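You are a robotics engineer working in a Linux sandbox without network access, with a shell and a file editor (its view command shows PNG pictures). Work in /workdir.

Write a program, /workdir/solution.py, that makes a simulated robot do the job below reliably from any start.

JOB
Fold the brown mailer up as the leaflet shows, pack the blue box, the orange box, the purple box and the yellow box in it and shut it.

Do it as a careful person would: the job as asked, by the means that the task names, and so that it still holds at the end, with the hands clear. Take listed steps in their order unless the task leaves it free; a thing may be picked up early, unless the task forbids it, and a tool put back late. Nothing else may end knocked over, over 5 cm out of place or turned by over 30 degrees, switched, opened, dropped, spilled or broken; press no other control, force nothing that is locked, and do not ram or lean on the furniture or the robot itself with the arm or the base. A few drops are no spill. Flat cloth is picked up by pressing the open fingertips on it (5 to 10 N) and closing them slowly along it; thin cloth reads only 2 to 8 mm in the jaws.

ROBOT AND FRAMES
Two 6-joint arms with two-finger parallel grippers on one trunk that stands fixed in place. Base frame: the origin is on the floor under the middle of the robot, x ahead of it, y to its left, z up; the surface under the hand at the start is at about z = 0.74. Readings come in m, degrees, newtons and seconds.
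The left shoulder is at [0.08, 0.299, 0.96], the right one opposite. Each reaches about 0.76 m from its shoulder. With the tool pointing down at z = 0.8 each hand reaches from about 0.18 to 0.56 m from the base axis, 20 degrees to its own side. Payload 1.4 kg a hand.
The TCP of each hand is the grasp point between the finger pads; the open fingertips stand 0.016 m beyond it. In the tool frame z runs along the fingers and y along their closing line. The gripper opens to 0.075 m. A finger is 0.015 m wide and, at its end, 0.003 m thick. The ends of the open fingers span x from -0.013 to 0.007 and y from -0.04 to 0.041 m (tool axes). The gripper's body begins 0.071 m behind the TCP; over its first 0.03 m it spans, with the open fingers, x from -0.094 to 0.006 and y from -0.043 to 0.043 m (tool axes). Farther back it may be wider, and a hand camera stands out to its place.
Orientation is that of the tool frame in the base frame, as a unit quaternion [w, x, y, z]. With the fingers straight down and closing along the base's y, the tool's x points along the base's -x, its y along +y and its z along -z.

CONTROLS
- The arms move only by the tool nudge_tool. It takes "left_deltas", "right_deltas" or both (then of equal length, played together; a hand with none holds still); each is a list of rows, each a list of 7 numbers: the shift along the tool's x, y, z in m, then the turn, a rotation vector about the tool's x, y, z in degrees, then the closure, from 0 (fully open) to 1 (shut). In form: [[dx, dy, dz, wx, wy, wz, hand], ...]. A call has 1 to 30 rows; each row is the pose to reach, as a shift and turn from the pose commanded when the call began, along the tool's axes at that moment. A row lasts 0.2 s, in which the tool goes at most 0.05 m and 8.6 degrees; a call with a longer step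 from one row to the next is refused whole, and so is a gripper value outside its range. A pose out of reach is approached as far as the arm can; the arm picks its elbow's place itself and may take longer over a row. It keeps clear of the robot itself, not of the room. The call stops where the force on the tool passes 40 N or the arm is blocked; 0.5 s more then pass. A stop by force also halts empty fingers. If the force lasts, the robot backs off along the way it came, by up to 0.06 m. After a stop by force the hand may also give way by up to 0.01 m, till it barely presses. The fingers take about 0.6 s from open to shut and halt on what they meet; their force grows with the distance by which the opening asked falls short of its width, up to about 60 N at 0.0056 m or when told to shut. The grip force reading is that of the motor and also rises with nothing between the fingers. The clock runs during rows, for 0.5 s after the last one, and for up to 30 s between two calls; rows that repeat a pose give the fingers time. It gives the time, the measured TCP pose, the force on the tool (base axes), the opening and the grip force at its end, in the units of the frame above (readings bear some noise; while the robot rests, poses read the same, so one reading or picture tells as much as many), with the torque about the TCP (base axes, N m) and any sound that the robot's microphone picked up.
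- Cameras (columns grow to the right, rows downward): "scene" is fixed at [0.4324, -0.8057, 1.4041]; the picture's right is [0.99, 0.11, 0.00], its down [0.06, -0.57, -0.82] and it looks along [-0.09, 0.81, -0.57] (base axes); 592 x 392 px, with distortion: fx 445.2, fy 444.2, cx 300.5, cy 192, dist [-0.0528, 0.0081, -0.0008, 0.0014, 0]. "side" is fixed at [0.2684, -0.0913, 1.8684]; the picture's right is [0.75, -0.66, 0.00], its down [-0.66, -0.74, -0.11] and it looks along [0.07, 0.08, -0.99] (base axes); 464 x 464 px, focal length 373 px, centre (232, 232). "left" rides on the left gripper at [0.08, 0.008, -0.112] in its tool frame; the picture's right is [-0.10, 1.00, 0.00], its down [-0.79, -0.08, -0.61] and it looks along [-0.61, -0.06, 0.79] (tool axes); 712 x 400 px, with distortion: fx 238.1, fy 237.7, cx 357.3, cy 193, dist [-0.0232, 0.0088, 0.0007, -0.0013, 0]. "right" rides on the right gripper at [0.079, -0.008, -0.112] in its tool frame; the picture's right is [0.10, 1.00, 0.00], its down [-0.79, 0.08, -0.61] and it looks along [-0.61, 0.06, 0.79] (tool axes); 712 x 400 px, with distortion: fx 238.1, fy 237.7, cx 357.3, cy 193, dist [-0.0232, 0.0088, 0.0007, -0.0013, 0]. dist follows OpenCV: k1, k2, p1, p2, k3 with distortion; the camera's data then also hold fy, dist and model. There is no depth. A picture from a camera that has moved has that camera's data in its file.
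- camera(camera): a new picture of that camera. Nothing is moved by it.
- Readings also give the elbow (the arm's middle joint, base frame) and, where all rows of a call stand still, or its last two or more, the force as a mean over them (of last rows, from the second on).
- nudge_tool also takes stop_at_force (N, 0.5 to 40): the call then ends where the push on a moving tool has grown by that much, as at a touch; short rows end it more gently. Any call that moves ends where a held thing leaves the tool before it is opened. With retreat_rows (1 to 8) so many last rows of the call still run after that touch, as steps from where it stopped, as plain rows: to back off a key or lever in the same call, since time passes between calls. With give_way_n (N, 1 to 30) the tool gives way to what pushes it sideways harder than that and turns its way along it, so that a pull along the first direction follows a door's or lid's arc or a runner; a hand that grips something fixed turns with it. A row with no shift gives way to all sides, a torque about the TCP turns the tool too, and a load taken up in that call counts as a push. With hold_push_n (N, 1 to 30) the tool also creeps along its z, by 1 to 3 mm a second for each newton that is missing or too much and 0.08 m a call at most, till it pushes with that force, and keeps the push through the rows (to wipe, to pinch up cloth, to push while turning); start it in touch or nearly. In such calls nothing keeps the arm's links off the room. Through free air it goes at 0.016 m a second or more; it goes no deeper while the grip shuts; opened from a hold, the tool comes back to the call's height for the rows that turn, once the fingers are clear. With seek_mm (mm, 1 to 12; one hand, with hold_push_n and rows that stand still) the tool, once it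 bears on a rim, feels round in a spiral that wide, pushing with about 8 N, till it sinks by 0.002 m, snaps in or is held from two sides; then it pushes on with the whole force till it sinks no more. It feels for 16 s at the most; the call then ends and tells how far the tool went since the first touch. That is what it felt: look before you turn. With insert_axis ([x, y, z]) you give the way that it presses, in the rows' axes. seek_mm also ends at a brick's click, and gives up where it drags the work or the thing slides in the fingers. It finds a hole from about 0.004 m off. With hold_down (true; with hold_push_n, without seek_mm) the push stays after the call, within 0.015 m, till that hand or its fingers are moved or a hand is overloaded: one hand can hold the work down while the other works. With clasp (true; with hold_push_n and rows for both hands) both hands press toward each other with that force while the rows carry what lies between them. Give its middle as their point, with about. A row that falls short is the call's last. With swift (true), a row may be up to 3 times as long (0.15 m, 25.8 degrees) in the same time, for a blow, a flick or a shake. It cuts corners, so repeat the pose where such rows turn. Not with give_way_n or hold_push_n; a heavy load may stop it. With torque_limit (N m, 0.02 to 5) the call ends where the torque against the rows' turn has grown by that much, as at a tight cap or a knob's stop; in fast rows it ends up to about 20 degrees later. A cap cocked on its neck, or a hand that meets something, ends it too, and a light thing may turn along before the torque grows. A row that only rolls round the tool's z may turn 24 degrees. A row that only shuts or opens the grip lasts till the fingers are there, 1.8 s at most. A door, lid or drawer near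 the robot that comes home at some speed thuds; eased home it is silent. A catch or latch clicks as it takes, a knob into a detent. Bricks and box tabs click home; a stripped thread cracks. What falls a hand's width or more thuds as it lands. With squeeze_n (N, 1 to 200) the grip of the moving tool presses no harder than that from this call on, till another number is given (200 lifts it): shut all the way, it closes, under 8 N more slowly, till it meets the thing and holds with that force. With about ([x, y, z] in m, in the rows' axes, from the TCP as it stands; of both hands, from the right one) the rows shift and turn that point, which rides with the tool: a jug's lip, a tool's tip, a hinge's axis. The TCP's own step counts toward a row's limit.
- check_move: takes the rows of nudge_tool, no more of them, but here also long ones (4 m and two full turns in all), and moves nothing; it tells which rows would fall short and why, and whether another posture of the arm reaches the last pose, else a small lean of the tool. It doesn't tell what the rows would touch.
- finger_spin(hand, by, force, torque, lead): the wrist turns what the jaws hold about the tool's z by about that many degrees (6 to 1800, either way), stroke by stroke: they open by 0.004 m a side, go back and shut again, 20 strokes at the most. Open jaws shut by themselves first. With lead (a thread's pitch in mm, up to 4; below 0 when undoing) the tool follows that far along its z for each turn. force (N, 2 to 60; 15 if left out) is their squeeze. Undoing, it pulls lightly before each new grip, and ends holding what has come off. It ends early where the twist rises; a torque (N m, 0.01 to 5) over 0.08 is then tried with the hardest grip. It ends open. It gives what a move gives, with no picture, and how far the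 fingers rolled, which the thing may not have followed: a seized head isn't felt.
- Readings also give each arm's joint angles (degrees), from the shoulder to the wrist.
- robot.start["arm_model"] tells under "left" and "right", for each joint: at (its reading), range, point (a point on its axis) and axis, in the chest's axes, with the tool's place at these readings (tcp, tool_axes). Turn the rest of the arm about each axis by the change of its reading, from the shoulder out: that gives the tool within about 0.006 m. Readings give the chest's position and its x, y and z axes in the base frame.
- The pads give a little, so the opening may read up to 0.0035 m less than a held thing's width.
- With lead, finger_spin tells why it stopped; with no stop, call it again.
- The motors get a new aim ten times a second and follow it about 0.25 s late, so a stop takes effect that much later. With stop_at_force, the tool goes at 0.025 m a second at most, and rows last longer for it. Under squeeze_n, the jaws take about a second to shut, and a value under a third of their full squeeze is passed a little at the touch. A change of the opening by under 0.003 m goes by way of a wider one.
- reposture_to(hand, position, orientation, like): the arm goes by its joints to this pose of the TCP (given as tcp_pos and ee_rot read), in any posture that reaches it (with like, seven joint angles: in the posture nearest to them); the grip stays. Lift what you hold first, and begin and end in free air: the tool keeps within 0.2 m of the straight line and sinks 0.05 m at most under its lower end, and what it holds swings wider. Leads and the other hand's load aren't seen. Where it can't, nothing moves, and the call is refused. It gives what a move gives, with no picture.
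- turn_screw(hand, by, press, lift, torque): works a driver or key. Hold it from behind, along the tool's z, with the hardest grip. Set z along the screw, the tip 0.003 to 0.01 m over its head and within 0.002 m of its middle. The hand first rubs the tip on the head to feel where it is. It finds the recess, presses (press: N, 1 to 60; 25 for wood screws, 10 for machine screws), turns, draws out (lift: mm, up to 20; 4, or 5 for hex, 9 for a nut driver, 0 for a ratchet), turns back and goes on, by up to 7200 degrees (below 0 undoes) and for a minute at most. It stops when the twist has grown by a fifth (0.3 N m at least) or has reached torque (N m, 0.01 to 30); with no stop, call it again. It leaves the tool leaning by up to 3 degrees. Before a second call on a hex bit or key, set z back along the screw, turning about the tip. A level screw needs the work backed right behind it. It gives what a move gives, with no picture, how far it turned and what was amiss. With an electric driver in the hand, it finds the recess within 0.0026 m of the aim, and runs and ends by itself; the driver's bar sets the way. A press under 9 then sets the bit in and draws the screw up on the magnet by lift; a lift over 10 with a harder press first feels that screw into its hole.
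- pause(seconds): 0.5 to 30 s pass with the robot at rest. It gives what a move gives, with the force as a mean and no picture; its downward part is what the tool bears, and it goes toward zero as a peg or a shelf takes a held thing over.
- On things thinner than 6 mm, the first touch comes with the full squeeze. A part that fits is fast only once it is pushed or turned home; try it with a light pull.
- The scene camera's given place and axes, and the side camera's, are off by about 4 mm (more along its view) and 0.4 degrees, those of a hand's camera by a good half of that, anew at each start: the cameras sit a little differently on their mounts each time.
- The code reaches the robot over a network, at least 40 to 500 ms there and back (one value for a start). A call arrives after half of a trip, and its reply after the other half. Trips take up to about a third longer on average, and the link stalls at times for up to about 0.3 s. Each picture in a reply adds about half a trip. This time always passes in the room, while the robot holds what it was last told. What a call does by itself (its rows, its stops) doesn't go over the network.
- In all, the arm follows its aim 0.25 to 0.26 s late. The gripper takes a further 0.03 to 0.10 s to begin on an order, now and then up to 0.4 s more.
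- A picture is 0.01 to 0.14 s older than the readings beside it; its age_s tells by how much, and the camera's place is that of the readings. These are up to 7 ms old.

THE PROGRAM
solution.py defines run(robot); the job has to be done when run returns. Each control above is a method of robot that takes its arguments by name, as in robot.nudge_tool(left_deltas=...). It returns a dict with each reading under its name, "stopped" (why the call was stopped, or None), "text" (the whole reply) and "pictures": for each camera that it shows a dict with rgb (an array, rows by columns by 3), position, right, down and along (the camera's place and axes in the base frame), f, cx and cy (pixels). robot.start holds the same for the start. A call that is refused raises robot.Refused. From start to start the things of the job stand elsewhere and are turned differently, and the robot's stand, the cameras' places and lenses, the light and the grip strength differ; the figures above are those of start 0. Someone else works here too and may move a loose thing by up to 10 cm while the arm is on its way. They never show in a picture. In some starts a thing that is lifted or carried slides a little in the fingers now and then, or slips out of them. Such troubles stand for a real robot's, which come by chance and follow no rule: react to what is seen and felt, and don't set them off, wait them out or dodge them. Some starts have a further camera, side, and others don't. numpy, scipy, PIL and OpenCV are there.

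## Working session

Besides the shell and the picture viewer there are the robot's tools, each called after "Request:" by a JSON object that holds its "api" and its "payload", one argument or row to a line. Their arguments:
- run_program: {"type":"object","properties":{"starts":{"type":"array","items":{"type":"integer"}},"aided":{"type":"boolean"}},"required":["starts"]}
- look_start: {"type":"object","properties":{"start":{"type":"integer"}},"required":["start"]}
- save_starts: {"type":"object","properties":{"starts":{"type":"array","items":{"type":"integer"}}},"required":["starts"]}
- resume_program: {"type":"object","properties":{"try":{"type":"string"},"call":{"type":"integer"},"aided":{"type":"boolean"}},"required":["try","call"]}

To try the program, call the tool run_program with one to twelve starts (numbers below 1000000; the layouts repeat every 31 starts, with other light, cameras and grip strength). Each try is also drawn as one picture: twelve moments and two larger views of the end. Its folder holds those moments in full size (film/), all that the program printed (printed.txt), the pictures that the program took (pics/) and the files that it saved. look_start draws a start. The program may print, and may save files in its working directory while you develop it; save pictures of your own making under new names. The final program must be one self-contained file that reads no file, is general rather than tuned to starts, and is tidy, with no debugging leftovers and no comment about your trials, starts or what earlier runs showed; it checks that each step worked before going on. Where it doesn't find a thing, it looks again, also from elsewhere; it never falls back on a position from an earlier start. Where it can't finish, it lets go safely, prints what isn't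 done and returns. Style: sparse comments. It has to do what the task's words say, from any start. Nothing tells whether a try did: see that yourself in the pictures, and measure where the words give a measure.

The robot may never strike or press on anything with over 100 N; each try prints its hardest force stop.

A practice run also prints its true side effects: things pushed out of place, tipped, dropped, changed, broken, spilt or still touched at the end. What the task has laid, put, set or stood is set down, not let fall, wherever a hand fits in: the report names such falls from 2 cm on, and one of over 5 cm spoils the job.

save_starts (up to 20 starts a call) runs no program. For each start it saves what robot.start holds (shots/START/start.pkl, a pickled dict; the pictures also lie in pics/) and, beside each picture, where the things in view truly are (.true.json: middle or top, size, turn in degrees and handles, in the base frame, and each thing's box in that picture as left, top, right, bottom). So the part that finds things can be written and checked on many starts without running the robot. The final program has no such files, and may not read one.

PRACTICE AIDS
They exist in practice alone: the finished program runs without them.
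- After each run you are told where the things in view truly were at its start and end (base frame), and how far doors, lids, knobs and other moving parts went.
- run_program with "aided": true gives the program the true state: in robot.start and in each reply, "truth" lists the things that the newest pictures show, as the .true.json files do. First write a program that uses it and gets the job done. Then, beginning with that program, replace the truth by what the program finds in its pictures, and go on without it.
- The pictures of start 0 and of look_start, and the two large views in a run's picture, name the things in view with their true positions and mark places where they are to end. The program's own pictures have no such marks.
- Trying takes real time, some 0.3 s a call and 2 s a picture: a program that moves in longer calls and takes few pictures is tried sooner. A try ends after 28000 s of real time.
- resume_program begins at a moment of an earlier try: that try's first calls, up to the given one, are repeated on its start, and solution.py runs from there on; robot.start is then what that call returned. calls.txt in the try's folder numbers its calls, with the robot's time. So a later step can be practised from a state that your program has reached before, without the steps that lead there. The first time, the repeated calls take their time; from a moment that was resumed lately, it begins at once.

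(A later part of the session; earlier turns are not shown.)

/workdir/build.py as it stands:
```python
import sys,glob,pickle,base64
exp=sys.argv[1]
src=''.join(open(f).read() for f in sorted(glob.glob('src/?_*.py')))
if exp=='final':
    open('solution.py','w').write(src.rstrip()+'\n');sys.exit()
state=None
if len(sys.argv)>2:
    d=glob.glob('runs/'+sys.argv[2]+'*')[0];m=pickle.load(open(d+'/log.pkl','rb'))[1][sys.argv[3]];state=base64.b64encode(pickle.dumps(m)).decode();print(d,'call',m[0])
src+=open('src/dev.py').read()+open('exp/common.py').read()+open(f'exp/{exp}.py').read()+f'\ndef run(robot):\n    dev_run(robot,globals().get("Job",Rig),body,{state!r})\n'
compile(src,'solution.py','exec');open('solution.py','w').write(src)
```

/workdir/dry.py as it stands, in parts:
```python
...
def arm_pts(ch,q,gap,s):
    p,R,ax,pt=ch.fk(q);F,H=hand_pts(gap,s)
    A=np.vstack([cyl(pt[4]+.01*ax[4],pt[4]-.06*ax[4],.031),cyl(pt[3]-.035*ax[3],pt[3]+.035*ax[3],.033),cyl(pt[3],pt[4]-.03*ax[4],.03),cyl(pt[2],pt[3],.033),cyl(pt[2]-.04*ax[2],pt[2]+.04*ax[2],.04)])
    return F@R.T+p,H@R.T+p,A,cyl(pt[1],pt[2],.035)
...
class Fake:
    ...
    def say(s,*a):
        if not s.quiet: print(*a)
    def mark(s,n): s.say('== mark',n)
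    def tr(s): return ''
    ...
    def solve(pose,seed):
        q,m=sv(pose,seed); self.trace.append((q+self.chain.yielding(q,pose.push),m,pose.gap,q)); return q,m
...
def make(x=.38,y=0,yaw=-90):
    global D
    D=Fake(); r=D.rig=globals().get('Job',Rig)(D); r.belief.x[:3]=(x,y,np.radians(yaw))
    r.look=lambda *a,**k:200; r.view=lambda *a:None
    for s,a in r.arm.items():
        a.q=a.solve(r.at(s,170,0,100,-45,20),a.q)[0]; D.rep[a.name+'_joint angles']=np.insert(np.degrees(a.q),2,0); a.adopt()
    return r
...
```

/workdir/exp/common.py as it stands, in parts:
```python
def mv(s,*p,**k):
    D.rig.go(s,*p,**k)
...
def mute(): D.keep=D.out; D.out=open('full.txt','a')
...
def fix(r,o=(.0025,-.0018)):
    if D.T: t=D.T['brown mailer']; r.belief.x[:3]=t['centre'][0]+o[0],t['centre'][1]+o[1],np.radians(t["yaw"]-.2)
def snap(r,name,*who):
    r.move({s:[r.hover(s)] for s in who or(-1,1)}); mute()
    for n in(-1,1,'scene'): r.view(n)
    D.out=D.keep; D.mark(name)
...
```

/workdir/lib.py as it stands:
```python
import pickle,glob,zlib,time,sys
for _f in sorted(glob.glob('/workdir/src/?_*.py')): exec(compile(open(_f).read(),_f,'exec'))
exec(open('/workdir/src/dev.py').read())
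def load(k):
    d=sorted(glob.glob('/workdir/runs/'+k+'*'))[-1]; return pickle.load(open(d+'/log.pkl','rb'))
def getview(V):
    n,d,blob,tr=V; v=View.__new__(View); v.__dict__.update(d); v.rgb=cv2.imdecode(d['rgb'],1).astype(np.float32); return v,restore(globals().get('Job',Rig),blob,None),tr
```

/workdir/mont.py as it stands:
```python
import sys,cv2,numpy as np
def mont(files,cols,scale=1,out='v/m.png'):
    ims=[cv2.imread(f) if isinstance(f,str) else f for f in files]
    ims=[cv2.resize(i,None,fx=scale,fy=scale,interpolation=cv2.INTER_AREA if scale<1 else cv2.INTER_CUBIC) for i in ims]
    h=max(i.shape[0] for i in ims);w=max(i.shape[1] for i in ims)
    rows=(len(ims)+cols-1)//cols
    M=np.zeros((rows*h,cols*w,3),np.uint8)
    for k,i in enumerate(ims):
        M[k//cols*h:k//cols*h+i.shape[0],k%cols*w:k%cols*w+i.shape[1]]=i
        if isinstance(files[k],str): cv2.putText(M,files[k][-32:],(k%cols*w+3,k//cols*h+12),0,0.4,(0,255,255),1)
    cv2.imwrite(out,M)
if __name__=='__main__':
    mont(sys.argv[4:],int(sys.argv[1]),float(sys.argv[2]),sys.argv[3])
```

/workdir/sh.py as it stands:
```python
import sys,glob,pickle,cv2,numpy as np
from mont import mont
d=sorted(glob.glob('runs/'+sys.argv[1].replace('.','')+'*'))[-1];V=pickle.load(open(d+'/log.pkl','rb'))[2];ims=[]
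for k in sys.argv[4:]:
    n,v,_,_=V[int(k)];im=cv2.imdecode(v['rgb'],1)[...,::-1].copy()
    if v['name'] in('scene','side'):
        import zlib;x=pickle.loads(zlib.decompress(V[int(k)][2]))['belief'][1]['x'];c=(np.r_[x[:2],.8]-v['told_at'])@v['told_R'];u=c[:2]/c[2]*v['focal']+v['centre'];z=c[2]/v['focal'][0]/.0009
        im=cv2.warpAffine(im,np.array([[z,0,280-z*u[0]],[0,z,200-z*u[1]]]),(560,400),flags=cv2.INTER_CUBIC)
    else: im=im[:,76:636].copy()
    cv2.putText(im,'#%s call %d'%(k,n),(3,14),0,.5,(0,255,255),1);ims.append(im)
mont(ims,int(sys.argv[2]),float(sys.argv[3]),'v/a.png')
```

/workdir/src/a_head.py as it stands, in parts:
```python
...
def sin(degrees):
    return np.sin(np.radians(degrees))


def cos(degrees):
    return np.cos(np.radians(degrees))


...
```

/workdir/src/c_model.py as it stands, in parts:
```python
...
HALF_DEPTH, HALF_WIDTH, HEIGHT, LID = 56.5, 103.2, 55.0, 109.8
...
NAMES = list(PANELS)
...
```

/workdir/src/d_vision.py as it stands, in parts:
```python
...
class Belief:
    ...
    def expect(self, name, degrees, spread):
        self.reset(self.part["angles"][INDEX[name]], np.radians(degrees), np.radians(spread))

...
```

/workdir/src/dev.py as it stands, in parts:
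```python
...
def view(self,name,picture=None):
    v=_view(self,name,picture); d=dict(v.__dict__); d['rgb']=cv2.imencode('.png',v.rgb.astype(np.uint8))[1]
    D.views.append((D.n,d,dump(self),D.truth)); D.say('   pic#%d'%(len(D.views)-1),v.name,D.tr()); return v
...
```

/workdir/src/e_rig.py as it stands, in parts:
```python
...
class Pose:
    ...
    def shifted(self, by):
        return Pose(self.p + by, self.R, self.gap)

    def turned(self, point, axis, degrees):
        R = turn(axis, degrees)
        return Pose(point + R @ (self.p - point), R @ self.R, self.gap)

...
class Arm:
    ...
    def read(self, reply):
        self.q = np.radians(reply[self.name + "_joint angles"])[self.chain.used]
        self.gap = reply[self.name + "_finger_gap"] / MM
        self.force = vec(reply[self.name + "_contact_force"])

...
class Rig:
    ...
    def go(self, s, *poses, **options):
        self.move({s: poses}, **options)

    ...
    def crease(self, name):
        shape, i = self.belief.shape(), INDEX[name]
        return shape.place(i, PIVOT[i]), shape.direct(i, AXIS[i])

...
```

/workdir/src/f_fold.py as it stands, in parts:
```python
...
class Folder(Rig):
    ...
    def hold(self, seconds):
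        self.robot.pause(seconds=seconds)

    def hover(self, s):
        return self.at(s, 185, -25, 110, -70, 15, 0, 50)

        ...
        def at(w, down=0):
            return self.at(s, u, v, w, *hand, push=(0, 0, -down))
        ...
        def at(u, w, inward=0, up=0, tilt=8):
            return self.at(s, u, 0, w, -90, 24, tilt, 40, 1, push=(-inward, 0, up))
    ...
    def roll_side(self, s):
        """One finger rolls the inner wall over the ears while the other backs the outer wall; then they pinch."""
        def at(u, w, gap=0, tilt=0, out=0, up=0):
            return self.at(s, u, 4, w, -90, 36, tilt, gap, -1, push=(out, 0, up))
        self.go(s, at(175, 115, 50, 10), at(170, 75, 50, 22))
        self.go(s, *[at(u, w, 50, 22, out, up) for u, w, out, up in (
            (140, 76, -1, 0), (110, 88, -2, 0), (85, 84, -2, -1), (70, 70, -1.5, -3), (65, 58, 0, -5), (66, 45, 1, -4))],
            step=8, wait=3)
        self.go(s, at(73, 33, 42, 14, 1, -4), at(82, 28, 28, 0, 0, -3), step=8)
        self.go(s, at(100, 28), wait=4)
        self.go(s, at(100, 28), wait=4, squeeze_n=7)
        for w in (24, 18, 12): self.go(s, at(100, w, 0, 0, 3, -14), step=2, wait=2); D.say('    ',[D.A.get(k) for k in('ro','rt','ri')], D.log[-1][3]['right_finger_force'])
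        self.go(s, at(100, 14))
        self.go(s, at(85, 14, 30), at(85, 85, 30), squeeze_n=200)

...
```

```bash
cd /workdir && ls runs/068_start16 runs/068_start16/film; cat runs/068_start16/dev.txt | tail -20; tail -40 runs/068_start16/printed.txt; cat shots/16/pics/*scene.true.json | head -c 6000
```

```text
runs/068_start16:
calls.txt
dev.txt
film
film.png
full.txt
log.pkl
pics
printed.txt
solution.py

runs/068_start16/film:
00_629s.png
01_629s.png
02_665s.png
03_665s.png
04_665s.png
05_665s.png
06_672s.png
07_672s.png
08_672s.png
09_672s.png
10_672s.png
11_672s.png
241 R(170 3 74.3)e(0 -1 -1)F(-1 0 3)g50 M(0 0 1 y0) B90 BL89 F91 lfe90 li99 lo90 lt80 ro46 rt37
242 R(70 -1 37.9)e(4 -5 -7)F(-2 1 3)g50 rbe89 rfe90 ri41 ro86 rt87
243 R(80 -2 23.5)e(-2 -6 -5)F(2 0 0)g28 ri55 ro89 rt98
244 R(99 -1 25.2)e(-1 -5 -3)F(-2 1 -1)g8 ri111 rt69
245 R(98 -1 25.2)e(-2 -5 -3)F(-2 1 -1)g9 
246 R(96 -4 14.5)e(-4 -8 -9)F(-4 0 7)g10 ri98 rt82 heard: click, click
     [89.6, 82.2, 98.2] 5.6
247 R(97 -6 7.1)e(-3 -10 -11)F(-4 1 8)g10 
     [89.6, 82.6, 97.8] 5.3
248 R(97 -6 5.8)e(-3 -10 -6)F(-3 1 13)g10 
     [89.6, 82.7, 97.7] 4.9
249 R(96 -6 5.3)e(-4 -10 -9)F(-2 1 -3)g10 
250 R(84 4 84.9)e(-1 0 0)F(-1 1 -3)g30 
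251 R(96 1 69.9)e(-2 1 2)F(0 1 3)g0 
252 R(97 -1 59.4)e(-1 -1 -1)F(-1 0 8)g0 
253 R(98 -4 57.0)e(0 -4 -3)F(-1 1 24)g0 
254 R(99 -1 84.7)e(1 -1 0)F(0 0 -2)g0 
255 R(185 -26 108.9)e(0 -1 -1)F(-1 -1 0)g50 
== mark rolled 258 real 72
== mark end 258 real 72
{"time_s": 0.0, "things": [{"name": "brown mailer", "centre": [0.4, -0.049, 0.741], "size": [0.206, 0.113, 0.003], "yaw": -89.0, "tilt": 0, "foot_top_z": [0.74, 0.743], "box": [221, 176, 307, 224]}, {"name": "blue box", "centre": [0.457, 0.328, 0.757], "size": [0.096, 0.035, 0.035], "yaw": 102.0, "tilt": 0, "foot_top_z": [0.74, 0.775], "box": [392, 180, 434, 208]}, {"name": "brown mailer inside", "top": [0.404, -0.049, 0.743], "size": [0.162, 0.086], "yaw": -89.0}, {"name": "orange box", "centre": [0.673, 0.11, 0.754], "size": [0.062, 0.028, 0.028], "yaw": -122.0, "tilt": 0, "foot_top_z": [0.74, 0.768], "box": [333, 274, 365, 299]}, {"name": "purple box", "centre": [0.667, -0.241, 0.754], "size": [0.062, 0.028, 0.028], "yaw": -167.0, "tilt": 0, "foot_top_z": [0.74, 0.768], "box": [176, 290, 199, 325]}, {"name": "yellow box", "centre": [0.552, -0.227, 0.751], "size": [0.058, 0.022, 0.022], "yaw": 33.0, "tilt": 0, "foot_top_z": [0.74, 0.762], "box": [181, 247, 205, 273]}, {"name": "brown mailer right front ear", "centre": [0.32, -0.175, 0.741], "handles": [[0.324, -0.195, 0.741]], "moves": "turns", "axis": [-1.0, -0.02, 0.0], "pivot": [0.317, -0.15, 0.741], "now": -0.0, "shut_open": [90.0, 0.0], "box": [202, 172, 222, 189]}, {"name": "brown mailer right outer wall", "centre": [0.402, -0.18, 0.741], "moves": "turns", "axis": [-1.0, -0.02, 0.0], "pivot": [0.402, -0.152, 0.741], "now": 0.0, "shut_open": [90.0, 0.0], "box": [199, 188, 224, 228]}, {"name": "brown mailer right wall top", "centre": [0.403, -0.211, 0.741], "moves":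 "turns", "axis": [-1.0, -0.02, 0.0], "pivot": [0.403, -0.207, 0.741], "now": 0.0, "shut_open": [90.0, 0.0], "box": [197, 191, 202, 226]}, {"name": "brown mailer front wall", "centre": [0.316, -0.05, 0.741], "moves": "turns", "axis": [-0.02, 1.0, 0.0], "pivot": [0.343, -0.05, 0.741], "now": -0.0, "shut_open": [90.0, 0.0], "box": [220, 161, 298, 187]}, {"name": "brown mailer right inner wall", "centre": [0.403, -0.241, 0.741], "handles": [[0.404, -0.26, 0.741]], "moves": "turns", "axis": [-1.0, -0.02, 0.0], "pivot": [0.403, -0.214, 0.741], "now": 0.0, "shut_open": [90.0, 0.0], "box": [175, 192, 199, 229]}, {"name": "brown mailer right back ear", "centre": [0.485, -0.172, 0.741], "handles": [[0.481, -0.192, 0.741]], "moves": "turns", "axis": [-1.0, -0.02, 0.0], "pivot": [0.486, -0.147, 0.741], "now": 0.0, "shut_open": [90.0, 0.0], "box": [204, 225, 227, 244]}, {"name": "brown mailer back wall", "centre": [0.484, -0.047, 0.741], "moves": "turns", "axis": [0.02, -1.0, 0.0], "pivot": [0.456, -0.048, 0.741], "now": -0.0, "shut_open": [90.0, 0.0], "box": [226, 211, 310, 243]}, {"name": "brown mailer left front ear", "centre": [0.315, 0.074, 0.741], "handles": [[0.319, 0.094, 0.741]], "moves": "turns", "axis": [1.0, 0.02, 0.0], "pivot": [0.313, 0.049, 0.741], "now": -0.0, "shut_open": [90.0, 0.0], "box": [294, 161, 316, 176]}, {"name": "brown mailer left outer wall", "centre": [0.398, 0.082, 0.741], "moves": "turns", "axis": [1.0, 0.02, 0.0], "pivot": [0.398, 0.054, 0.741], "now": -0.0, "shut_open": [90.0, 0.0], "box": [299, 173, 329, 212]}, {"name": "brown mailer right lid wing", "centre": [0.57, -0.158, 0.741], "handles": [[0.582, -0.176, 0.741]], "moves": "turns", "axis": [-1.0, -0.02, 0.0], "pivot": [0.566, -0.138, 0.741], "now": 0.0, "shut_open": [90.0, 0.0], "box": [213, 243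, 234, 282]}]}
```

```bash
cd /workdir && python3 sh.py 068 3 0.9 0 1 2
```

```text
(no output)
```

View /workdir/v/a.png

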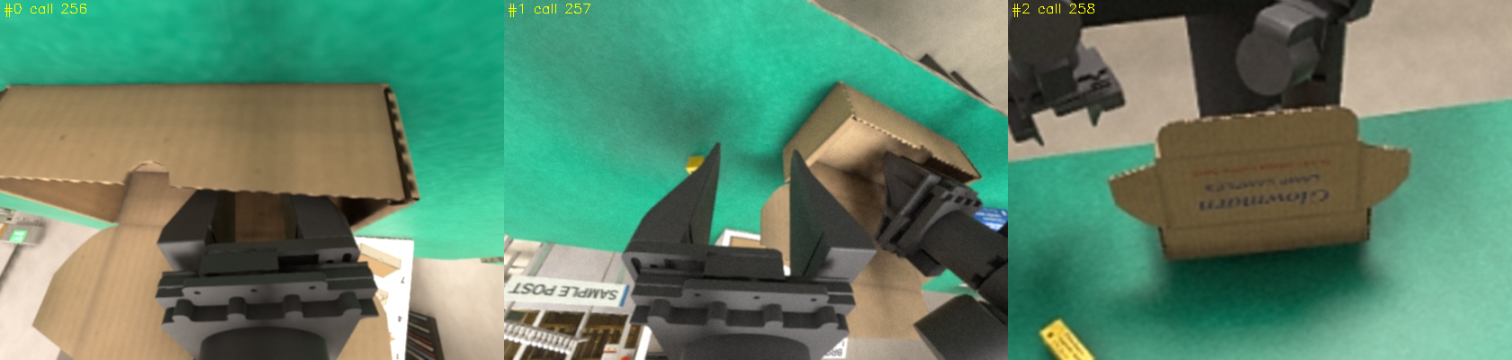

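```bash
cd /workdir && python3 - <<'E'
import re
s=open('src/f_fold.py').read()
a=s.index("        for w in (24, 18, 12): self.go"); b=s.index("        self.go(s, at(100, 14))")
s=s[:a]+"        self.go(s, at(100, 24, 0, 0, 3, -14), step=2, wait=2)\n"+s[b:]
s=s.replace("self.go(s, at(100, 14))","self.go(s, at(100, 18))").replace("at(85, 14, 30), at(85, 85, 30)","at(85, 18, 30), at(85, 85, 30)")
open('src/f_fold.py','w').write(s)
E
cat > t2.py <<'E'
from dry import *
import dry
for x,y in((.40,0),(.38,-.04),(.42,.04)):
  for lean in(45,55,65,75,85):
    r=make(x,y,-90); B=r.belief; B.expect('back',90,1); a=r.arm[1]; q=a.q
    p,ax=r.crease('flap'); g=r.at(1,65,56.5,191,0,lean); o=[]
    for an in range(0,166,5):
        P=g.turned(p,ax,an); q,m=a.solve(P,q)
        if m>.001: break
        o.append((an,np.degrees(q).round(),round(np.vstack(arm_pts(a.chain,q,0,1)[1:3])[:,2].min()*1000-740)))
    print(x,y,lean,o[0] if o else '',o[-1] if o else '')
E
python3 t2.py
```

```text
0.4 0 45 (0, array([ 19.,  29.,  82.,  51.,  48., -64.]), 209) (80, array([ 33.,  26., 157., -86.,  77., -85.]), 138)
0.4 0 55 (0, array([ 16.,  27.,  90.,  43.,  38., -64.]), 184) (80, array([ 25.,  27., 156., -86.,  60., -85.]), 137)
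0.4 0 65 (0, array([ 13.,  26.,  97.,  32.,  28., -62.]), 159) (80, array([ 19.,  30., 153., -86.,  44., -86.]), 134)
0.4 0 75 (0, array([ 10.,  26., 104.,  16.,  18., -56.]), 135) (80, array([ 14.,  34., 148., -86.,  29., -85.]), 131)
0.4 0 85 (0, array([  8.,  28., 116., -22.,  10., -31.]), 113) (85, array([ 10.,  39., 142., -86.,  15., -89.]), 126)
0.38 -0.04 45 (0, array([ 14.,  23.,  90.,  53.,  47., -70.]), 209) (75, array([ 26.,  16., 165., -80.,  70., -83.]), 145)
0.38 -0.04 55 (0, array([ 11.,  22.,  96.,  47.,  36., -72.]), 184) (75, array([ 18.,  19., 164., -82.,  53., -84.]), 142)
0.38 -0.04 65 (0, array([  7.,  23., 100.,  42.,  26., -73.]), 159) (75, array([ 11.,  23., 160., -82.,  36., -85.]), 138)
0.38 -0.04 75 (0, array([  5.,  25., 105.,  34.,  16., -73.]), 135) (80, array([  6.,  30., 155., -86.,  21., -88.]), 131)
0.38 -0.04 85 (0, array([  3.,  26., 112.,  15.,   6., -63.]), 112) (85, array([  3.,  36., 148., -86.,   8., -93.]), 126)
0.42 0.04 45 (0, array([ 23.,  36.,  71.,  52.,  49., -59.]), 210) (80, array([ 37.,  30., 148., -81.,  82., -84.]), 138)
0.42 0.04 55 (0, array([ 20.,  33.,  81.,  40.,  40., -58.]), 185) (80, array([ 31.,  31., 148., -83.,  65., -84.]), 136)
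0.42 0.04 65 (0, array([ 17.,  31.,  90.,  26.,  30., -54.]), 160) (80, array([ 25.,  33., 145., -83.,  50., -85.]), 134)
0.42 0.04 75 (0, array([ 15.,  31., 100.,   6.,  21., -44.]), 136) (85, array([ 20.,  39., 141., -86.,  35., -88.]), 128)
0.42 0.04 85 (0, array([ 13.,  34., 110., -33.,  14., -21.]), 113) (90, array([ 16.,  43., 134., -86.,  21., -91.]), 124)
```

```bash
cd /workdir && cat >> src/f_fold.py <<'E'

    def fold_wing(self, s, gap=14):
        """One finger rolls the wing round to the lid's inside; the other ends behind the lid and backs it."""
        def at(angle, gap=60, force=0, radius=36):
            return self.at(s, 96 + radius * cos(angle), HALF_DEPTH - radius * sin(angle) + 5 * max(cos(angle), 0), 110,
                           0, 58, 0, gap, -1, push=(-force * sin(angle), -force * cos(angle), 0))
        self.go(s, self.at(s, 185, 40, 115, 0, 45, 0, 60), at(-25, radius=85), at(-35))
        for angle in range(0, 141, 35): self.go(s, at(angle-17, force=2.5), at(angle, force=2.5), step=8)
        self.go(s, at(145, 34, 2), step=8)
        self.go(s, self.at(s, 66, HALF_DEPTH - 3, 110, 0, 58, 0, gap), wait=5)
        self.go(s, at(140, 40), at(110), at(80), at(70, radius=60), self.at(s, 185, 20, 115, 0, 45, 0, 60), step=15)

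    def twist_flap(self, s):
        def at(u, gap=0, angle=0):
            return self.at(s, u, HALF_DEPTH, 190, 0, 65, 0, gap).turned(*self.crease("flap"), angle)
        self.go(s, at(170, 60), at(62, 60))
        self.go(s, at(62), wait=3)
        for angle in (25, 50, 76): self.go(s, at(62, 0, angle).turned(*self.crease("lid"), -angle/7), step=10)
        self.hold(5)
        self.go(s, at(62, 0, 45))
        self.go(s, at(62, 40, 45), at(150, 40, 45))

    def pin_wall(self, s):
        def at(w, down=0):
            return self.at(s, 106, 5, w, 0, 40, 0, 55, push=(0, 0, -down))
        self.go(s, at(110), at(75))
        self.go(s, at(63), at(65, 10), step=4)
        self.go(s, at(65, 20))
E
cat > exp/e27.py <<'E'
def body(r):
    E=r.belief.expect; fix(r); E('back',90,2); E('lid',0,2); E('front',90,2)
    def q(f,*a): mute(); f(*a); D.out=D.keep; D.A0={}; D.m0=99; D.say(f.__name__,*a,D.tr())
    r.twist_flap(1); E('flap',45,5)
    r.fold_wing(1); E(('wing',1),90,5); snap(r,'wing1',1)
    q(r.unpin,-1); mv(-1,r.hover(-1)); fix(r); q(r.pin_base,1,40)
    r.fold_wing(-1,0); E(('wing',-1),90,5); snap(r,'wings',-1)
E
cat >> exp/common.py <<'E'
def boxed(r):
    E=r.belief.expect
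    for n in NAMES[1:]:
        if n not in('lid','flap') and n[0]!='wing': E(n,90,2)
def q(f,*a,**k): mute(); f(*a,**k); D.out=D.keep; D.A0={}; D.m0=99; D.say(f.__name__,*a,D.tr())
E
sed -i 's/fix(r); E(.back.,90,2); E(.lid.,0,2); E(.front.,90,2)/fix(r); boxed(r)/; /def q(f/d' exp/e27.py
python3 dry.py e27 .405 -.02 -90
```

```text
13 fold_wing:209 Rh:rw 12
14 fold_wing:210 Rh:rw 11
15 fold_wing:211 Rh:rw 10
16 fold_wing:212 Rh:rw 12
== mark wing1
unpin -1 
20 pin:15 Rh:T 1 Rh:rw 2 Ra:T 3
21 pin:16 Rh:rw 2 Ra:T 2
22 pin:17 Rh:rw 2 Ra:T 5
pin_base 1 40 
28 fold_wing:209 Lh:lw 12
29 fold_wing:210 Lh:lw 11
30 fold_wing:211 Lh:lw 10
31 fold_wing:212 Lh:lw 12
== mark wings
32 calls
```

```bash
cd /workdir && cat > exp/e27.py <<'E'
def body(r):
    E=r.belief.expect; fix(r); boxed(r)
    q(r.unpin,-1); q(r.pin,-1,30,1,(-90,40,4,30),18)
    r.twist_flap(1); E('flap',45,5)
    r.fold_wing(1); E(('wing',1),90,5); snap(r,'wing1',1)
    mv(-1,r.at(-1,30,1,6,-90,40,4,30),r.at(-1,30,-40,80,-90,40,4,30)); mv(-1,r.hover(-1)); fix(r)
    mv(1,r.at(1,100,-60,90,-90,40,4,30),r.at(1,30,-40,80,-90,40,4,30),r.at(1,30,1,14,-90,40,4,30))
    mv(1,r.at(1,30,1,3,-90,40,4,30),r.at(1,30,1,6,-90,40,4,30,push=(0,0,-18)),step=4)
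    r.fold_wing(-1,0); E(('wing',-1),90,5); snap(r,'wings',-1)
E
python3 dry.py e27 .405 -.02 -90; python3 build.py e27 068 rolled
```

```text
unpin -1 
3 pin:16 Lh:F 8
4 pin:17 LEAD0.77 chest 33 Lh:F 10
pin -1 30 1 (-90, 40, 4, 30) 18 
17 fold_wing:209 Rh:rw 12
18 fold_wing:210 Rh:rw 11
19 fold_wing:211 Rh:rw 10
20 fold_wing:212 Rh:rw 12
== mark wing1
22 body:6 Lh:F 10
24 body:7 Rh:rw 10
25 body:8 LEAD0.78 chest 26 Rh:rw 9 Rh:F 7
31 fold_wing:209 Lh:lw 12
32 fold_wing:210 Lh:lw 11
33 fold_wing:211 Lh:lw 10
34 fold_wing:212 Lh:lw 12
== mark wings
35 calls
runs/068_start16 call 258
```

Request:
{"api": "resume_program", "payload": {
  "try": "068_start16",
  "call": 258,
  "aided": true
}}

```text
start 16: the program ran to its end; ended at 766 s after 43 calls; force stops 0; side effects: sm box is still touched; picture: runs/069_start16/film.png
truly, at the start (base frame, m): brown mailer middle [0.4, -0.049, 0.741], turned -89.0 degrees; blue box middle [0.457, 0.328, 0.757], turned 102.0 degrees; brown mailer inside top [0.404, -0.049, 0.743], turned -89.0 degrees; orange box middle [0.673, 0.11, 0.754], turned -122.0 degrees; purple box middle [0.667, -0.241, 0.754], turned -167.0 degrees; yellow box middle [0.552, -0.227, 0.751], turned 33.0 degrees; brown mailer right front ear middle [0.32, -0.175, 0.741], turned to -0.0 degrees (shut 90.0, open 0.0); brown mailer right outer wall middle [0.402, -0.18, 0.741], turned to 0.0 degrees (shut 90.0, open 0.0); brown mailer right wall top middle [0.403, -0.211, 0.741], turned to 0.0 degrees (shut 90.0, open 0.0); brown mailer front wall middle [0.316, -0.05, 0.741], turned to -0.0 degrees (shut 90.0, open 0.0); brown mailer right inner wall middle [0.403, -0.241, 0.741], turned to 0.0 degrees (shut 90.0, open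 0.0); brown mailer right back ear middle [0.485, -0.172, 0.741], turned to 0.0 degrees (shut 90.0, open 0.0); brown mailer back wall middle [0.484, -0.047, 0.741], turned to -0.0 degrees (shut 90.0, open 0.0); brown mailer left front ear middle [0.315, 0.074, 0.741], turned to -0.0 degrees (shut 90.0, open 0.0); brown mailer left outer wall middle [0.398, 0.082, 0.741], turned to -0.0 degrees (shut 90.0, open 0.0); brown mailer right lid wing middle [0.57, -0.158, 0.741], turned to 0.0 degrees (shut 90.0, open 0.0)
truly, at the end (base frame, m): brown mailer middle [0.403, -0.02, 0.741], turned -92.0 degrees; blue box middle [0.457, 0.328, 0.757], turned 103.0 degrees; brown mailer inside top [0.407, -0.02, 0.743], turned -92.0 degrees; orange box middle [0.679, 0.102, 0.754], turned -107.0 degrees; purple box middle [0.667, -0.241, 0.754], turned -167.0 degrees; yellow box middle [0.552, -0.227, 0.751], turned 33.0 degrees; brown mailer front wall middle [0.347, -0.018, 0.769], turned to 90.7 degrees (shut 90.0, open 0.0); brown mailer right inner wall middle [0.399, -0.116, 0.77], turned to 96.9 degrees (shut 90.0, open 0.0); brown mailer back wall middle [0.46, -0.023, 0.769], turned to 88.3 degrees (shut 90.0, open 0.0); brown mailer right front ear middle [0.367, -0.119, 0.767], turned to 89.5 degrees (shut 90.0, open 0.0); brown mailer right outer wall middle [0.399, -0.124, 0.769], turned to 89.5 degrees (shut 90.0, open 0.0); brown mailer right wall top middle [0.399, -0.12, 0.797], turned to 82.3 degrees (shut 90.0, open 0.0); brown mailer right back ear middle [0.431, -0.122, 0.768], turned to 89.5 degrees (shut 90.0, open 0.0); brown mailer left wall top middle [0.407, 0.08, 0.797], turned to 80.4 degrees (shut 90.0, open 0.0); brown mailer lid middle [0.463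, -0.023, 0.851], turned to 0.0 degrees (shut 90.0, open 0.0); brown mailer left lid wing middle [0.447, 0.07, 0.853], turned to 90.2 degrees (shut 90.0, open 0.0)
truly, parts that move: brown mailer right front ear turns from 90 (shut) to 0 (open) degrees: -0 at the start, -0 to 90.1 on the way, 89.5 at the end; brown mailer right outer wall turns from 90 (shut) to 0 (open) degrees: 0 at the start, 0 to 90 on the way, 89.5 at the end; brown mailer right wall top turns from 90 (shut) to 0 (open) degrees: 0 at the start, 0 to 98.2 on the way, 82.3 at the end; brown mailer front wall turns from 90 (shut) to 0 (open) degrees: -0 at the start, -0 to 91.1 on the way, 90.7 at the end; brown mailer right inner wall turns from 90 (shut) to 0 (open) degrees: 0 at the start, 0 to 110.9 on the way, 96.9 at the end; brown mailer right back ear turns from 90 (shut) to 0 (open) degrees: 0 at the start, 0 to 89.6 on the way, 89.5 at the end; brown mailer back wall turns from 90 (shut) to 0 (open) degrees: -0 at the start, -0 to 91.4 on the way, 88.3 at the end; brown mailer left front ear turns from 90 (shut) to 0 (open) degrees: -0 at the start, -0 to 89.5 on the way, 89.5 at the end
```

```bash
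cd /workdir && ./lg 0 130; python3 sh.py 0 3 0.8 3 4 5
```

```text
unpin -1 M(0 0 1 y0) B90 BL89 F91 lfe90 li99 lo90 lt80 rt82
pin -1 30 1 (-90, 40, 4, 30) 18 M(0 0 1 y1) B90 BL89 F91 lfe90 li99 lo90 lt80 ri97 rt82
263 R(60 54 188.1)e(-2 -3 -2)F(0 5 0)g60 
264 R(59 55 187.5)e(-3 -2 -3)F(-1 2 -1)g2 BL93 L4 T-4
265 R(61 48 187.3)e(-1 -7 -1)F(-1 2 3)g2 T15
266 R(58 49 183.1)e(-4 -5 0)F(0 2 2)g2 BL87 L-2 T43
267 R(58 53 175.9)e(-4 -2 2)F(-1 -1 4)g2 B86 BL84 T70
269 R(60 40 182.7)e(-2 0 0)F(-2 0 0)g2 BL93 L6 T41
270 R(149 40 182.1)e(-1 0 -1)F(-2 -2 -3)g40 BL89 L1 rfe90
271 R(125 80 108.0)e(-1 -1 -2)F(1 5 0)g60 rbe90
272 R(130 55 106.5)e(-2 -7 -3)F(-1 1 -1)g60 B89 BL94 L5 rw9
273 R(129 44 105.4)e(3 4 -5)F(3 6 -1)g60 B91 BL99 L8 rw17
274 R(110 28 105.2)e(2 4 -5)F(3 4 0)g60 BL97 ro90 rw66
275 R(88 28 106.2)e(2 7 -4)F(3 3 -1)g60 BL95 L4 rw112
276 R(67 40 110.7)e(-1 7 1)F(2 -5 0)g60 BL87 L-4 T39 rw146
277 R(65 43 110.7)e(-1 7 1)F(2 0 -1)g34 B89
278 R(66 60 111.1)e(0 6 1)F(0 -1 0)g17 M(-1 2 2 y1) BL89 L-1 rw157 stopped in row 4 (right hand): the held thing left the tool; th
279 L(-28 0 10.3)e(2 -1 4)F(0 -1 16)g30 R(66 56 109.4)e(0 3 -1)F(0 -1 0)g14 M(-3 0 1 y0) rw160
280 R(184 18 113.4)e(-1 -2 -2)F(-1 -1 -2)g60 rw91
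281 R(185 -26 109.3)e(0 -1 -1)F(1 -1 0)g50 
== mark wing1 284 real 112
285 L(-31 -44 76.7)e(-1 -4 -3)F(1 3 -1)g30 M(-4 -2 1 y0) 
286 L(-187 -28 108.6)e(-2 -3 -1)F(-1 -4 -1)g50 
287 R(29 -2 13.8)e(-1 -3 0)F(2 -1 2)g30 M(0 0 1 y0) 
288 R(25 0 7.7)e(-5 -1 2)F(-1 2 12)g30 
289 L(-128 77 99.7)e(-2 -4 -10)F(-1 6 1)g60 
290 L(-134 53 101.1)e(-2 -9 -9)F(0 8 -1)g60 BL93 L4 lw10
291 L(-131 36 99.0)e(-5 -4 -11)F(-3 6 -1)g60 B91 BL97 lw27
292 L(-110 21 99.4)e(-2 -4 -11)F(-2 5 -2)g60 BL95 lw69
293 L(-88 22 101.6)e(-1 0 -8)F(-2 -1 -1)g60 BL92 lw107
294 L(-69 35 106.2)e(-1 2 -4)F(-2 -5 0)g60 BL88 L-4 lw141
295 L(-68 40 106.7)e(-2 4 -3)F(-2 4 -1)g34 B89 BL86 lw144
296 L(-68 58 106.5)e(-2 5 -4)F(-2 2 1)g6 BL89 L1 lw172
297 L(-185 17 110.1)e(0 -3 -5)F(1 3 -2)g60 lw90
298 L(-187 -28 108.3)e(-2 -3 -2)F(-2 -3 0)g50 
== mark wings 301 real 180
== mark end 301 real 180
```

View /workdir/v/a.png

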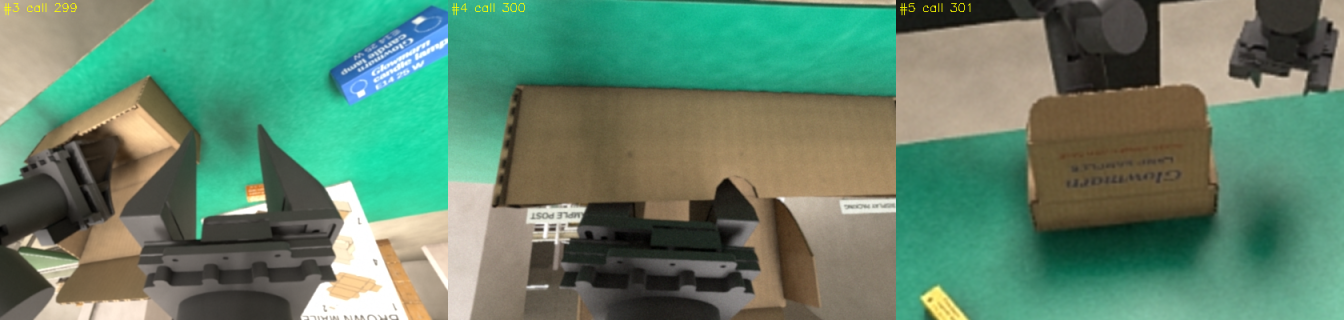

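```bash
cd /workdir && cat >> src/f_fold.py <<'E'

    def fold_flap(self, s, start=0):
        """Holds the flap and swings the lid back under it, which also opens the way for packing."""
        flap, lid = self.crease("flap"), self.crease("lid")

        def at(angle, back=0, gap=0, out=0):
            return self.at(s, 42, HALF_DEPTH, 186 + out, 0, 30, 0, gap).turned(*flap, angle).turned(*lid, -back)
        self.go(s, self.at(s, 160, 30, 235, 0, 30, 0, 60), at(start, 0, 60, 48), at(start, 0, 60))
        self.go(s, at(start), wait=3)
        for a in ((45,5),(70,20),(95,40),(115,55),(130,62)): self.go(s, at(*a), step=10)
        self.hold(5)
        self.go(s, at(100, 45), at(70, 30), step=10)
        self.go(s, at(70, 30, 40), at(70, 30, 40, 45))
E
cat > exp/e28.py <<'E'
def body(r):
    E=r.belief.expect; fix(r); boxed(r)
    if not D.T: E(('wing',1),90,1); E(('wing',-1),90,1); mv(1,r.at(1,30,1,6,-90,40,4,30))
    r.fold_flap(-1,39 if D.T else 0); E('flap',70,5); E('lid',-30,5)
E
python3 dry.py e28 .405 -.02 -90 8
```

```text
1 body:3 Rh:rw 2 Rh:F 10
2 fold_flap:237 arms 28
4 fold_flap:239 arms 1
5 fold_flap:239 arms 2
6 fold_flap:239 arms 3 Lh:lw 10 Lh:T 2
7 fold_flap:239 arms 3 Lh:lw 2 Lh:T 1 Lh:L 1
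8 fold_flap:239 arms 3 Lh:lw 1 Lh:L 1 Lh:T 1
9 fold_flap:241 arms 3 Lh:lw 2 Lh:L 2 Lh:T 1
10 fold_flap:242 arms 3
10 calls
```

View /workdir/v/a.png

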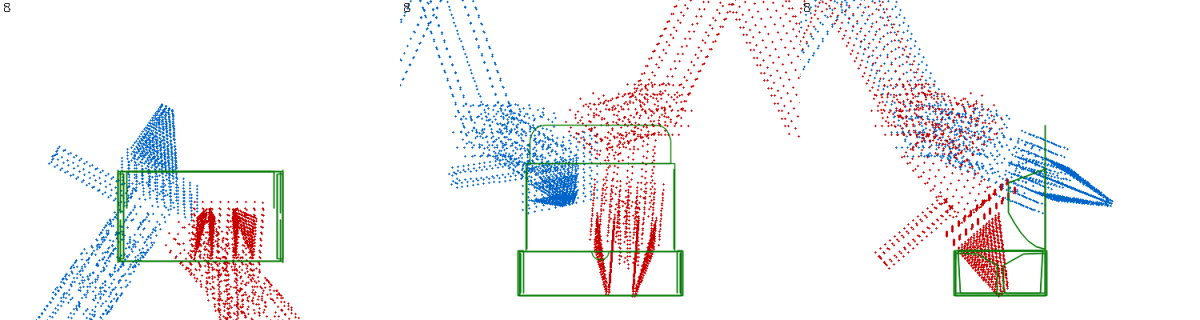

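```bash
cd /workdir && python3 - <<'E'
s=open('src/f_fold.py').read()
a=s.index("    def twist_flap"); b=s.index("    def fold_flap")
s=s[:a]+'''    def pin_wall(self, s):
        def at(w, down=0, u=100):
            return self.at(s, u, 0, w, -90, 15, 34, push=(0, 0, -down))
        self.go(s, at(100, u=150), at(70))
        self.go(s, at(60), at(62, 10), step=4)
        self.go(s, at(62, 20))

'''+s[b:]
open('src/f_fold.py','w').write(s)
E
cat > exp/e28.py <<'E'
def body(r):
    E=r.belief.expect; fix(r); boxed(r)
    if not D.T: E(('wing',1),90,1); E(('wing',-1),90,1); mv(1,r.at(1,30,1,6,-90,40,4,30))
    mv(1,r.at(1,30,1,6,-90,40,4,30),r.at(1,30,-40,80,-90,40,4,30),r.hover(1)); fix(r)
    r.pin_wall(1)
    r.fold_flap(-1,39 if D.T else 0); E('flap',70,5); E('lid',-30,5); snap(r,'flap',-1)
E
python3 dry.py e28 .405 -.02 -90;  python3 build.py e28 069 wings
```

```text
1 body:3 Rh:rw 2 Rh:F 10
2 body:4 Rh:rw 9 Rh:F 10
10 fold_flap:229 Lh:lw 10 Lh:T 2
11 fold_flap:229 Lh:lw 2 Lh:T 1 Lh:L 1
12 fold_flap:229 Lh:lw 1 Lh:L 1 Lh:T 1
13 fold_flap:231 Lh:lw 2 Lh:L 2 Lh:T 1
== mark flap
15 calls
runs/069_start16 call 301
```

Request:
{"api": "resume_program", "payload": {
  "try": "069_start16",
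  "call": 301,
  "aided": true
}}

```text
start 16: the program ran to its end; ended at 806 s after 18 calls; force stops 0; side effects: sm box right roll is still touched; picture: runs/070_start16/film.png
truly, at the start (base frame, m): brown mailer middle [0.4, -0.049, 0.741], turned -89.0 degrees; blue box middle [0.457, 0.328, 0.757], turned 102.0 degrees; brown mailer inside top [0.404, -0.049, 0.743], turned -89.0 degrees; orange box middle [0.673, 0.11, 0.754], turned -122.0 degrees; purple box middle [0.667, -0.241, 0.754], turned -167.0 degrees; yellow box middle [0.552, -0.227, 0.751], turned 33.0 degrees; brown mailer right front ear middle [0.32, -0.175, 0.741], turned to -0.0 degrees (shut 90.0, open 0.0); brown mailer right outer wall middle [0.402, -0.18, 0.741], turned to 0.0 degrees (shut 90.0, open 0.0); brown mailer right wall top middle [0.403, -0.211, 0.741], turned to 0.0 degrees (shut 90.0, open 0.0); brown mailer front wall middle [0.316, -0.05, 0.741], turned to -0.0 degrees (shut 90.0, open 0.0); brown mailer right inner wall middle [0.403, -0.241, 0.741], turned to 0.0 degrees (shut 90.0, open 0.0); brown mailer right back ear middle [0.485, -0.172, 0.741], turned to 0.0 degrees (shut 90.0, open 0.0); brown mailer back wall middle [0.484, -0.047, 0.741], turned to -0.0 degrees (shut 90.0, open 0.0); brown mailer left front ear middle [0.315, 0.074, 0.741], turned to -0.0 degrees (shut 90.0, open 0.0); brown mailer left outer wall middle [0.398, 0.082, 0.741], turned to -0.0 degrees (shut 90.0, open 0.0); brown mailer right lid wing middle [0.57, -0.158, 0.741], turned to 0.0 degrees (shut 90.0, open 0.0)
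truly, at the end (base frame, m): brown mailer middle [0.403, -0.02, 0.741], turned -93.0 degrees; blue box middle [0.457, 0.328, 0.757], turned 103.0 degrees; brown mailer inside top [0.407, -0.02, 0.743], turned -93.0 degrees; orange box middle [0.679, 0.102, 0.754], turned -107.0 degrees; purple box middle [0.667, -0.241, 0.754], turned -167.0 degrees; yellow box middle [0.552, -0.227, 0.751], turned 33.0 degrees; brown mailer right wall top middle [0.398, -0.12, 0.797], turned to 82.5 degrees (shut 90.0, open 0.0); brown mailer right outer wall middle [0.398, -0.124, 0.769], turned to 89.6 degrees (shut 90.0, open 0.0); brown mailer right inner wall middle [0.399, -0.117, 0.77], turned to 96.7 degrees (shut 90.0, open 0.0); brown mailer right front ear middle [0.367, -0.119, 0.767], turned to 89.5 degrees (shut 90.0, open 0.0); brown mailer right back ear middle [0.433, -0.122, 0.77], turned to 89.9 degrees (shut 90.0, open 0.0); brown mailer right lid wing middle [0.468, -0.115, 0.855], turned to 90.9 degrees (shut 90.0, open 0.0); brown mailer left wall top middle [0.408, 0.08, 0.797], turned to 80.4 degrees (shut 90.0, open 0.0); brown mailer front wall middle [0.347, -0.018, 0.769], turned to 90.7 degrees (shut 90.0, open 0.0); brown mailer left outer wall middle [0.408, 0.083, 0.769], turned to 89.6 degrees (shut 90.0, open 0.0); brown mailer back wall middle [0.463, -0.023, 0.769], turned to 83.5 degrees (shut 90.0, open 0.0)
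truly, parts that move: brown mailer right front ear turns from 90 (shut) to 0 (open) degrees: -0 at the start, -0 to 89.5 on the way, 89.5 at the end; brown mailer right outer wall turns from 90 (shut) to 0 (open) degrees: 0 at the start, 0 to 89.6 on the way, 89.6 at the end; brown mailer right wall top turns from 90 (shut) to 0 (open) degrees: 0 at the start, 0 to 82.5 on the way, 82.5 at the end; brown mailer front wall turns from 90 (shut) to 0 (open) degrees: -0 at the start, -0 to 91.1 on the way, 90.7 at the end; brown mailer right inner wall turns from 90 (shut) to 0 (open) degrees: 0 at the start, 0 to 96.9 on the way, 96.7 at the end; brown mailer right back ear turns from 90 (shut) to 0 (open) degrees: 0 at the start, 0 to 89.9 on the way, 89.9 at the end; brown mailer back wall turns from 90 (shut) to 0 (open) degrees: -0 at the start, -0 to 91.4 on the way, 83.5 at the end; brown mailer left front ear turns from 90 (shut) to 0 (open) degrees: -0 at the start, -0 to 89.5 on the way, 89.5 at the end
```

```bash
cd /workdir && ./lg 0 130; python3 sh.py 0 3 0.8 0 1 2
```

```text
302 R(183 -28 108.9)e(-2 -3 -1)F(1 -5 -1)g50 M(0 0 1 y0) BL88 F91 lfe90 li99 lo90 lt80 lw90 ri97 ro90 rt82 rw91
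303 R(101 -3 70.6)e(1 -3 1)F(1 -1 2)g0 
304 R(101 -4 58.2)e(1 -4 -4)F(-2 0 8)g0 
305 R(102 -4 58.8)e(2 -4 -3)F(-1 0 18)g0 
306 L(-42 43 176.3)e(0 -1 -5)F(-1 -2 0)g60 B88 T25
307 L(-40 45 178.5)e(2 1 -3)F(-1 -3 0)g2 BL92 L4 T36
308 L(-41 52 178.6)e(1 -1 -2)F(-1 -3 0)g2 BL89 L1 T40
309 L(-40 77 172.8)e(2 -2 0)F(-1 -2 5)g2 B84 BL76 L-8 T63
310 L(-39 110 156.9)e(3 -1 5)F(-5 -6 4)g2 BL57 L-27 T88
311 L(-39 129 138.3)e(3 0 9)F(-2 -2 4)g2 BL43 L-41 T108
312 L(-40 137 126.5)e(2 1 11)F(0 -1 4)g2 BL36 L-47 T123
314 L(-39 102 166.2)e(3 3 0)F(-1 0 0)g2 BL64 L-20 T67
315 L(-42 70 193.4)e(0 0 -8)F(0 0 0)g40 
316 L(-186 -26 109.4)e(-1 -1 -1)F(0 -1 -1)g50 
== mark flap 319 real 93
== mark end 319 real 93
```

View /workdir/v/a.png

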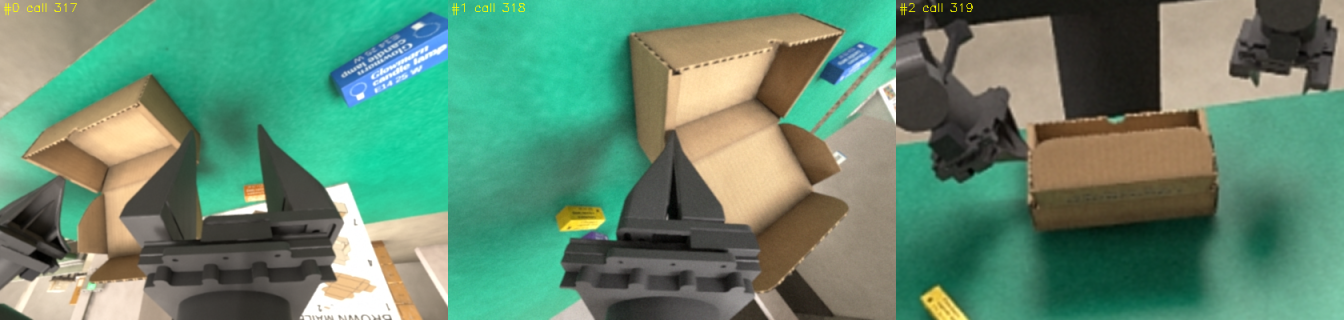

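```bash
cd /workdir && cat >> src/f_fold.py <<'E'

    def on_lid(self, s, rise, tilt, gap, force=0, radius=85, clear=2):
        """The rear fingertip on the lid's outside, the other one ahead of it over the flap."""
        return self.at(s, 15, HALF_DEPTH - radius * cos(rise) + clear * sin(rise),
                       HEIGHT + 1.5 + radius * sin(rise) + clear * cos(rise), 0, 20, -tilt, gap, 1,
                       push=(0, -force * sin(rise), -force * cos(rise)))
E
cat > exp/e29.py <<'E'
def body(r):
    E=r.belief.expect; fix(r); boxed(r); s=-1
    if not D.T: E(('wing',1),90,1); E(('wing',-1),90,1); E('lid',60,1); E('flap',70,1); r.pin_wall(1)
    at=lambda *a,**k:r.on_lid(s,*a,**k)
    mv(s,r.at(s,160,30,220,0,25,0,75),at(116,18,75,clear=35).shifted(.07*Z),at(116,18,75,radius=95,clear=35))
    for a in ((100,15,75,1,88,16),(85,12,75,2,86,8),(70,8,75,2.5),(55,4,75,3),(42,0,75,3),(31,0,75,3)): mv(s,at(*a),step=10)
    D.mark('low')
    for a in ((31,0,48,3),(31,14,40,3),(31,28,31,3),(25,34,31,3),(19,40,31,3)): mv(s,at(*a),step=5,swing=3)
    r.view(1); D.mark('tuck')
    for a in ((19,25,45,3),(19,0,50,3),(10,0,50,5),(4,0,50,6),(2,0,50,12)): mv(s,at(*a),step=5,swing=4)
    r.view(1)
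    mv(s,at(2,0,50),at(2,0,50).shifted(.07*Z),step=5); r.view(1)
E
python3 dry.py e29 .405 -.02 -90;  python3 build.py e29 070 flap
```

```text
== mark low
== mark tuck
21 calls
runs/070_start16 call 319
```

Request:
{"api": "resume_program", "payload": {
  "try": "070_start16",
  "call": 319,
  "aided": true
}}

```text
start 16: the program ran to its end; ended at 842 s after 21 calls; force stops 0; side effects: sm box right roll is still touched; picture: runs/071_start16/film.png
truly, at the start (base frame, m): brown mailer middle [0.4, -0.049, 0.741], turned -89.0 degrees; blue box middle [0.457, 0.328, 0.757], turned 102.0 degrees; brown mailer inside top [0.404, -0.049, 0.743], turned -89.0 degrees; orange box middle [0.673, 0.11, 0.754], turned -122.0 degrees; purple box middle [0.667, -0.241, 0.754], turned -167.0 degrees; yellow box middle [0.552, -0.227, 0.751], turned 33.0 degrees; brown mailer right front ear middle [0.32, -0.175, 0.741], turned to -0.0 degrees (shut 90.0, open 0.0); brown mailer right outer wall middle [0.402, -0.18, 0.741], turned to 0.0 degrees (shut 90.0, open 0.0); brown mailer right wall top middle [0.403, -0.211, 0.741], turned to 0.0 degrees (shut 90.0, open 0.0); brown mailer front wall middle [0.316, -0.05, 0.741], turned to -0.0 degrees (shut 90.0, open 0.0); brown mailer right inner wall middle [0.403, -0.241, 0.741], turned to 0.0 degrees (shut 90.0, open 0.0); brown mailer right back ear middle [0.485, -0.172, 0.741], turned to 0.0 degrees (shut 90.0, open 0.0); brown mailer back wall middle [0.484, -0.047, 0.741], turned to -0.0 degrees (shut 90.0, open 0.0); brown mailer left front ear middle [0.315, 0.074, 0.741], turned to -0.0 degrees (shut 90.0, open 0.0); brown mailer left outer wall middle [0.398, 0.082, 0.741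], turned to -0.0 degrees (shut 90.0, open 0.0); brown mailer right lid wing middle [0.57, -0.158, 0.741], turned to 0.0 degrees (shut 90.0, open 0.0)
truly, at the end (base frame, m): brown mailer middle [0.397, -0.019, 0.741], turned -90.0 degrees; blue box middle [0.457, 0.328, 0.757], turned 103.0 degrees; brown mailer inside top [0.401, -0.018, 0.743], turned -90.0 degrees; orange box middle [0.679, 0.102, 0.754], turned -107.0 degrees; purple box middle [0.667, -0.241, 0.754], turned -167.0 degrees; yellow box middle [0.552, -0.227, 0.751], turned 33.0 degrees; brown mailer right lid wing middle [0.396, -0.11, 0.814], turned to 90.9 degrees (shut 90.0, open 0.0); brown mailer right wall top middle [0.398, -0.119, 0.797], turned to 82.8 degrees (shut 90.0, open 0.0); brown mailer tuck flap middle [0.342, -0.019, 0.853], turned to 57.6 degrees (shut 90.0, open 0.0); brown mailer right outer wall middle [0.398, -0.122, 0.769], turned to 89.6 degrees (shut 90.0, open 0.0); brown mailer right inner wall middle [0.398, -0.115, 0.77], turned to 96.4 degrees (shut 90.0, open 0.0); brown mailer right front ear middle [0.367, -0.119, 0.767], turned to 89.5 degrees (shut 90.0, open 0.0); brown mailer lid middle [0.408, -0.018, 0.829], turned to 52.3 degrees (shut 90.0, open 0.0); brown mailer left lid wing middle [0.395, 0.073, 0.814], turned to 90.2 degrees (shut 90.0, open 0.0); brown mailer front wall middle [0.341, -0.019, 0.769], turned to 91.4 degrees (shut 90.0, open 0.0); brown mailer left wall top middle [0.397, 0.082, 0.797], turned to 80.4 degrees (shut 90.0, open 0.0)
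truly, parts that move: brown mailer right front ear turns from 90 (shut) to 0 (open) degrees: -0 at the start, -0 to 89.5 on the way, 89.5 at the end; brown mailer right outer wall turns from 90 (shut) to 0 (open) degrees: 0 at the start, 0 to 89.6 on the way, 89.6 at the end; brown mailer right wall top turns from 90 (shut) to 0 (open) degrees: 0 at the start, 0 to 82.8 on the way, 82.8 at the end; brown mailer front wall turns from 90 (shut) to 0 (open) degrees: -0 at the start, -0 to 91.4 on the way, 91.4 at the end; brown mailer right inner wall turns from 90 (shut) to 0 (open) degrees: 0 at the start, 0 to 96.9 on the way, 96.4 at the end; brown mailer right back ear turns from 90 (shut) to 0 (open) degrees: 0 at the start, 0 to 0 on the way, 0 at the end; brown mailer back wall turns from 90 (shut) to 0 (open) degrees: -0 at the start, -0 to 88.6 on the way, 88.6 at the end; brown mailer left front ear turns from 90 (shut) to 0 (open) degrees: -0 at the start, -0 to 89.5 on the way, 89.5 at the end
```

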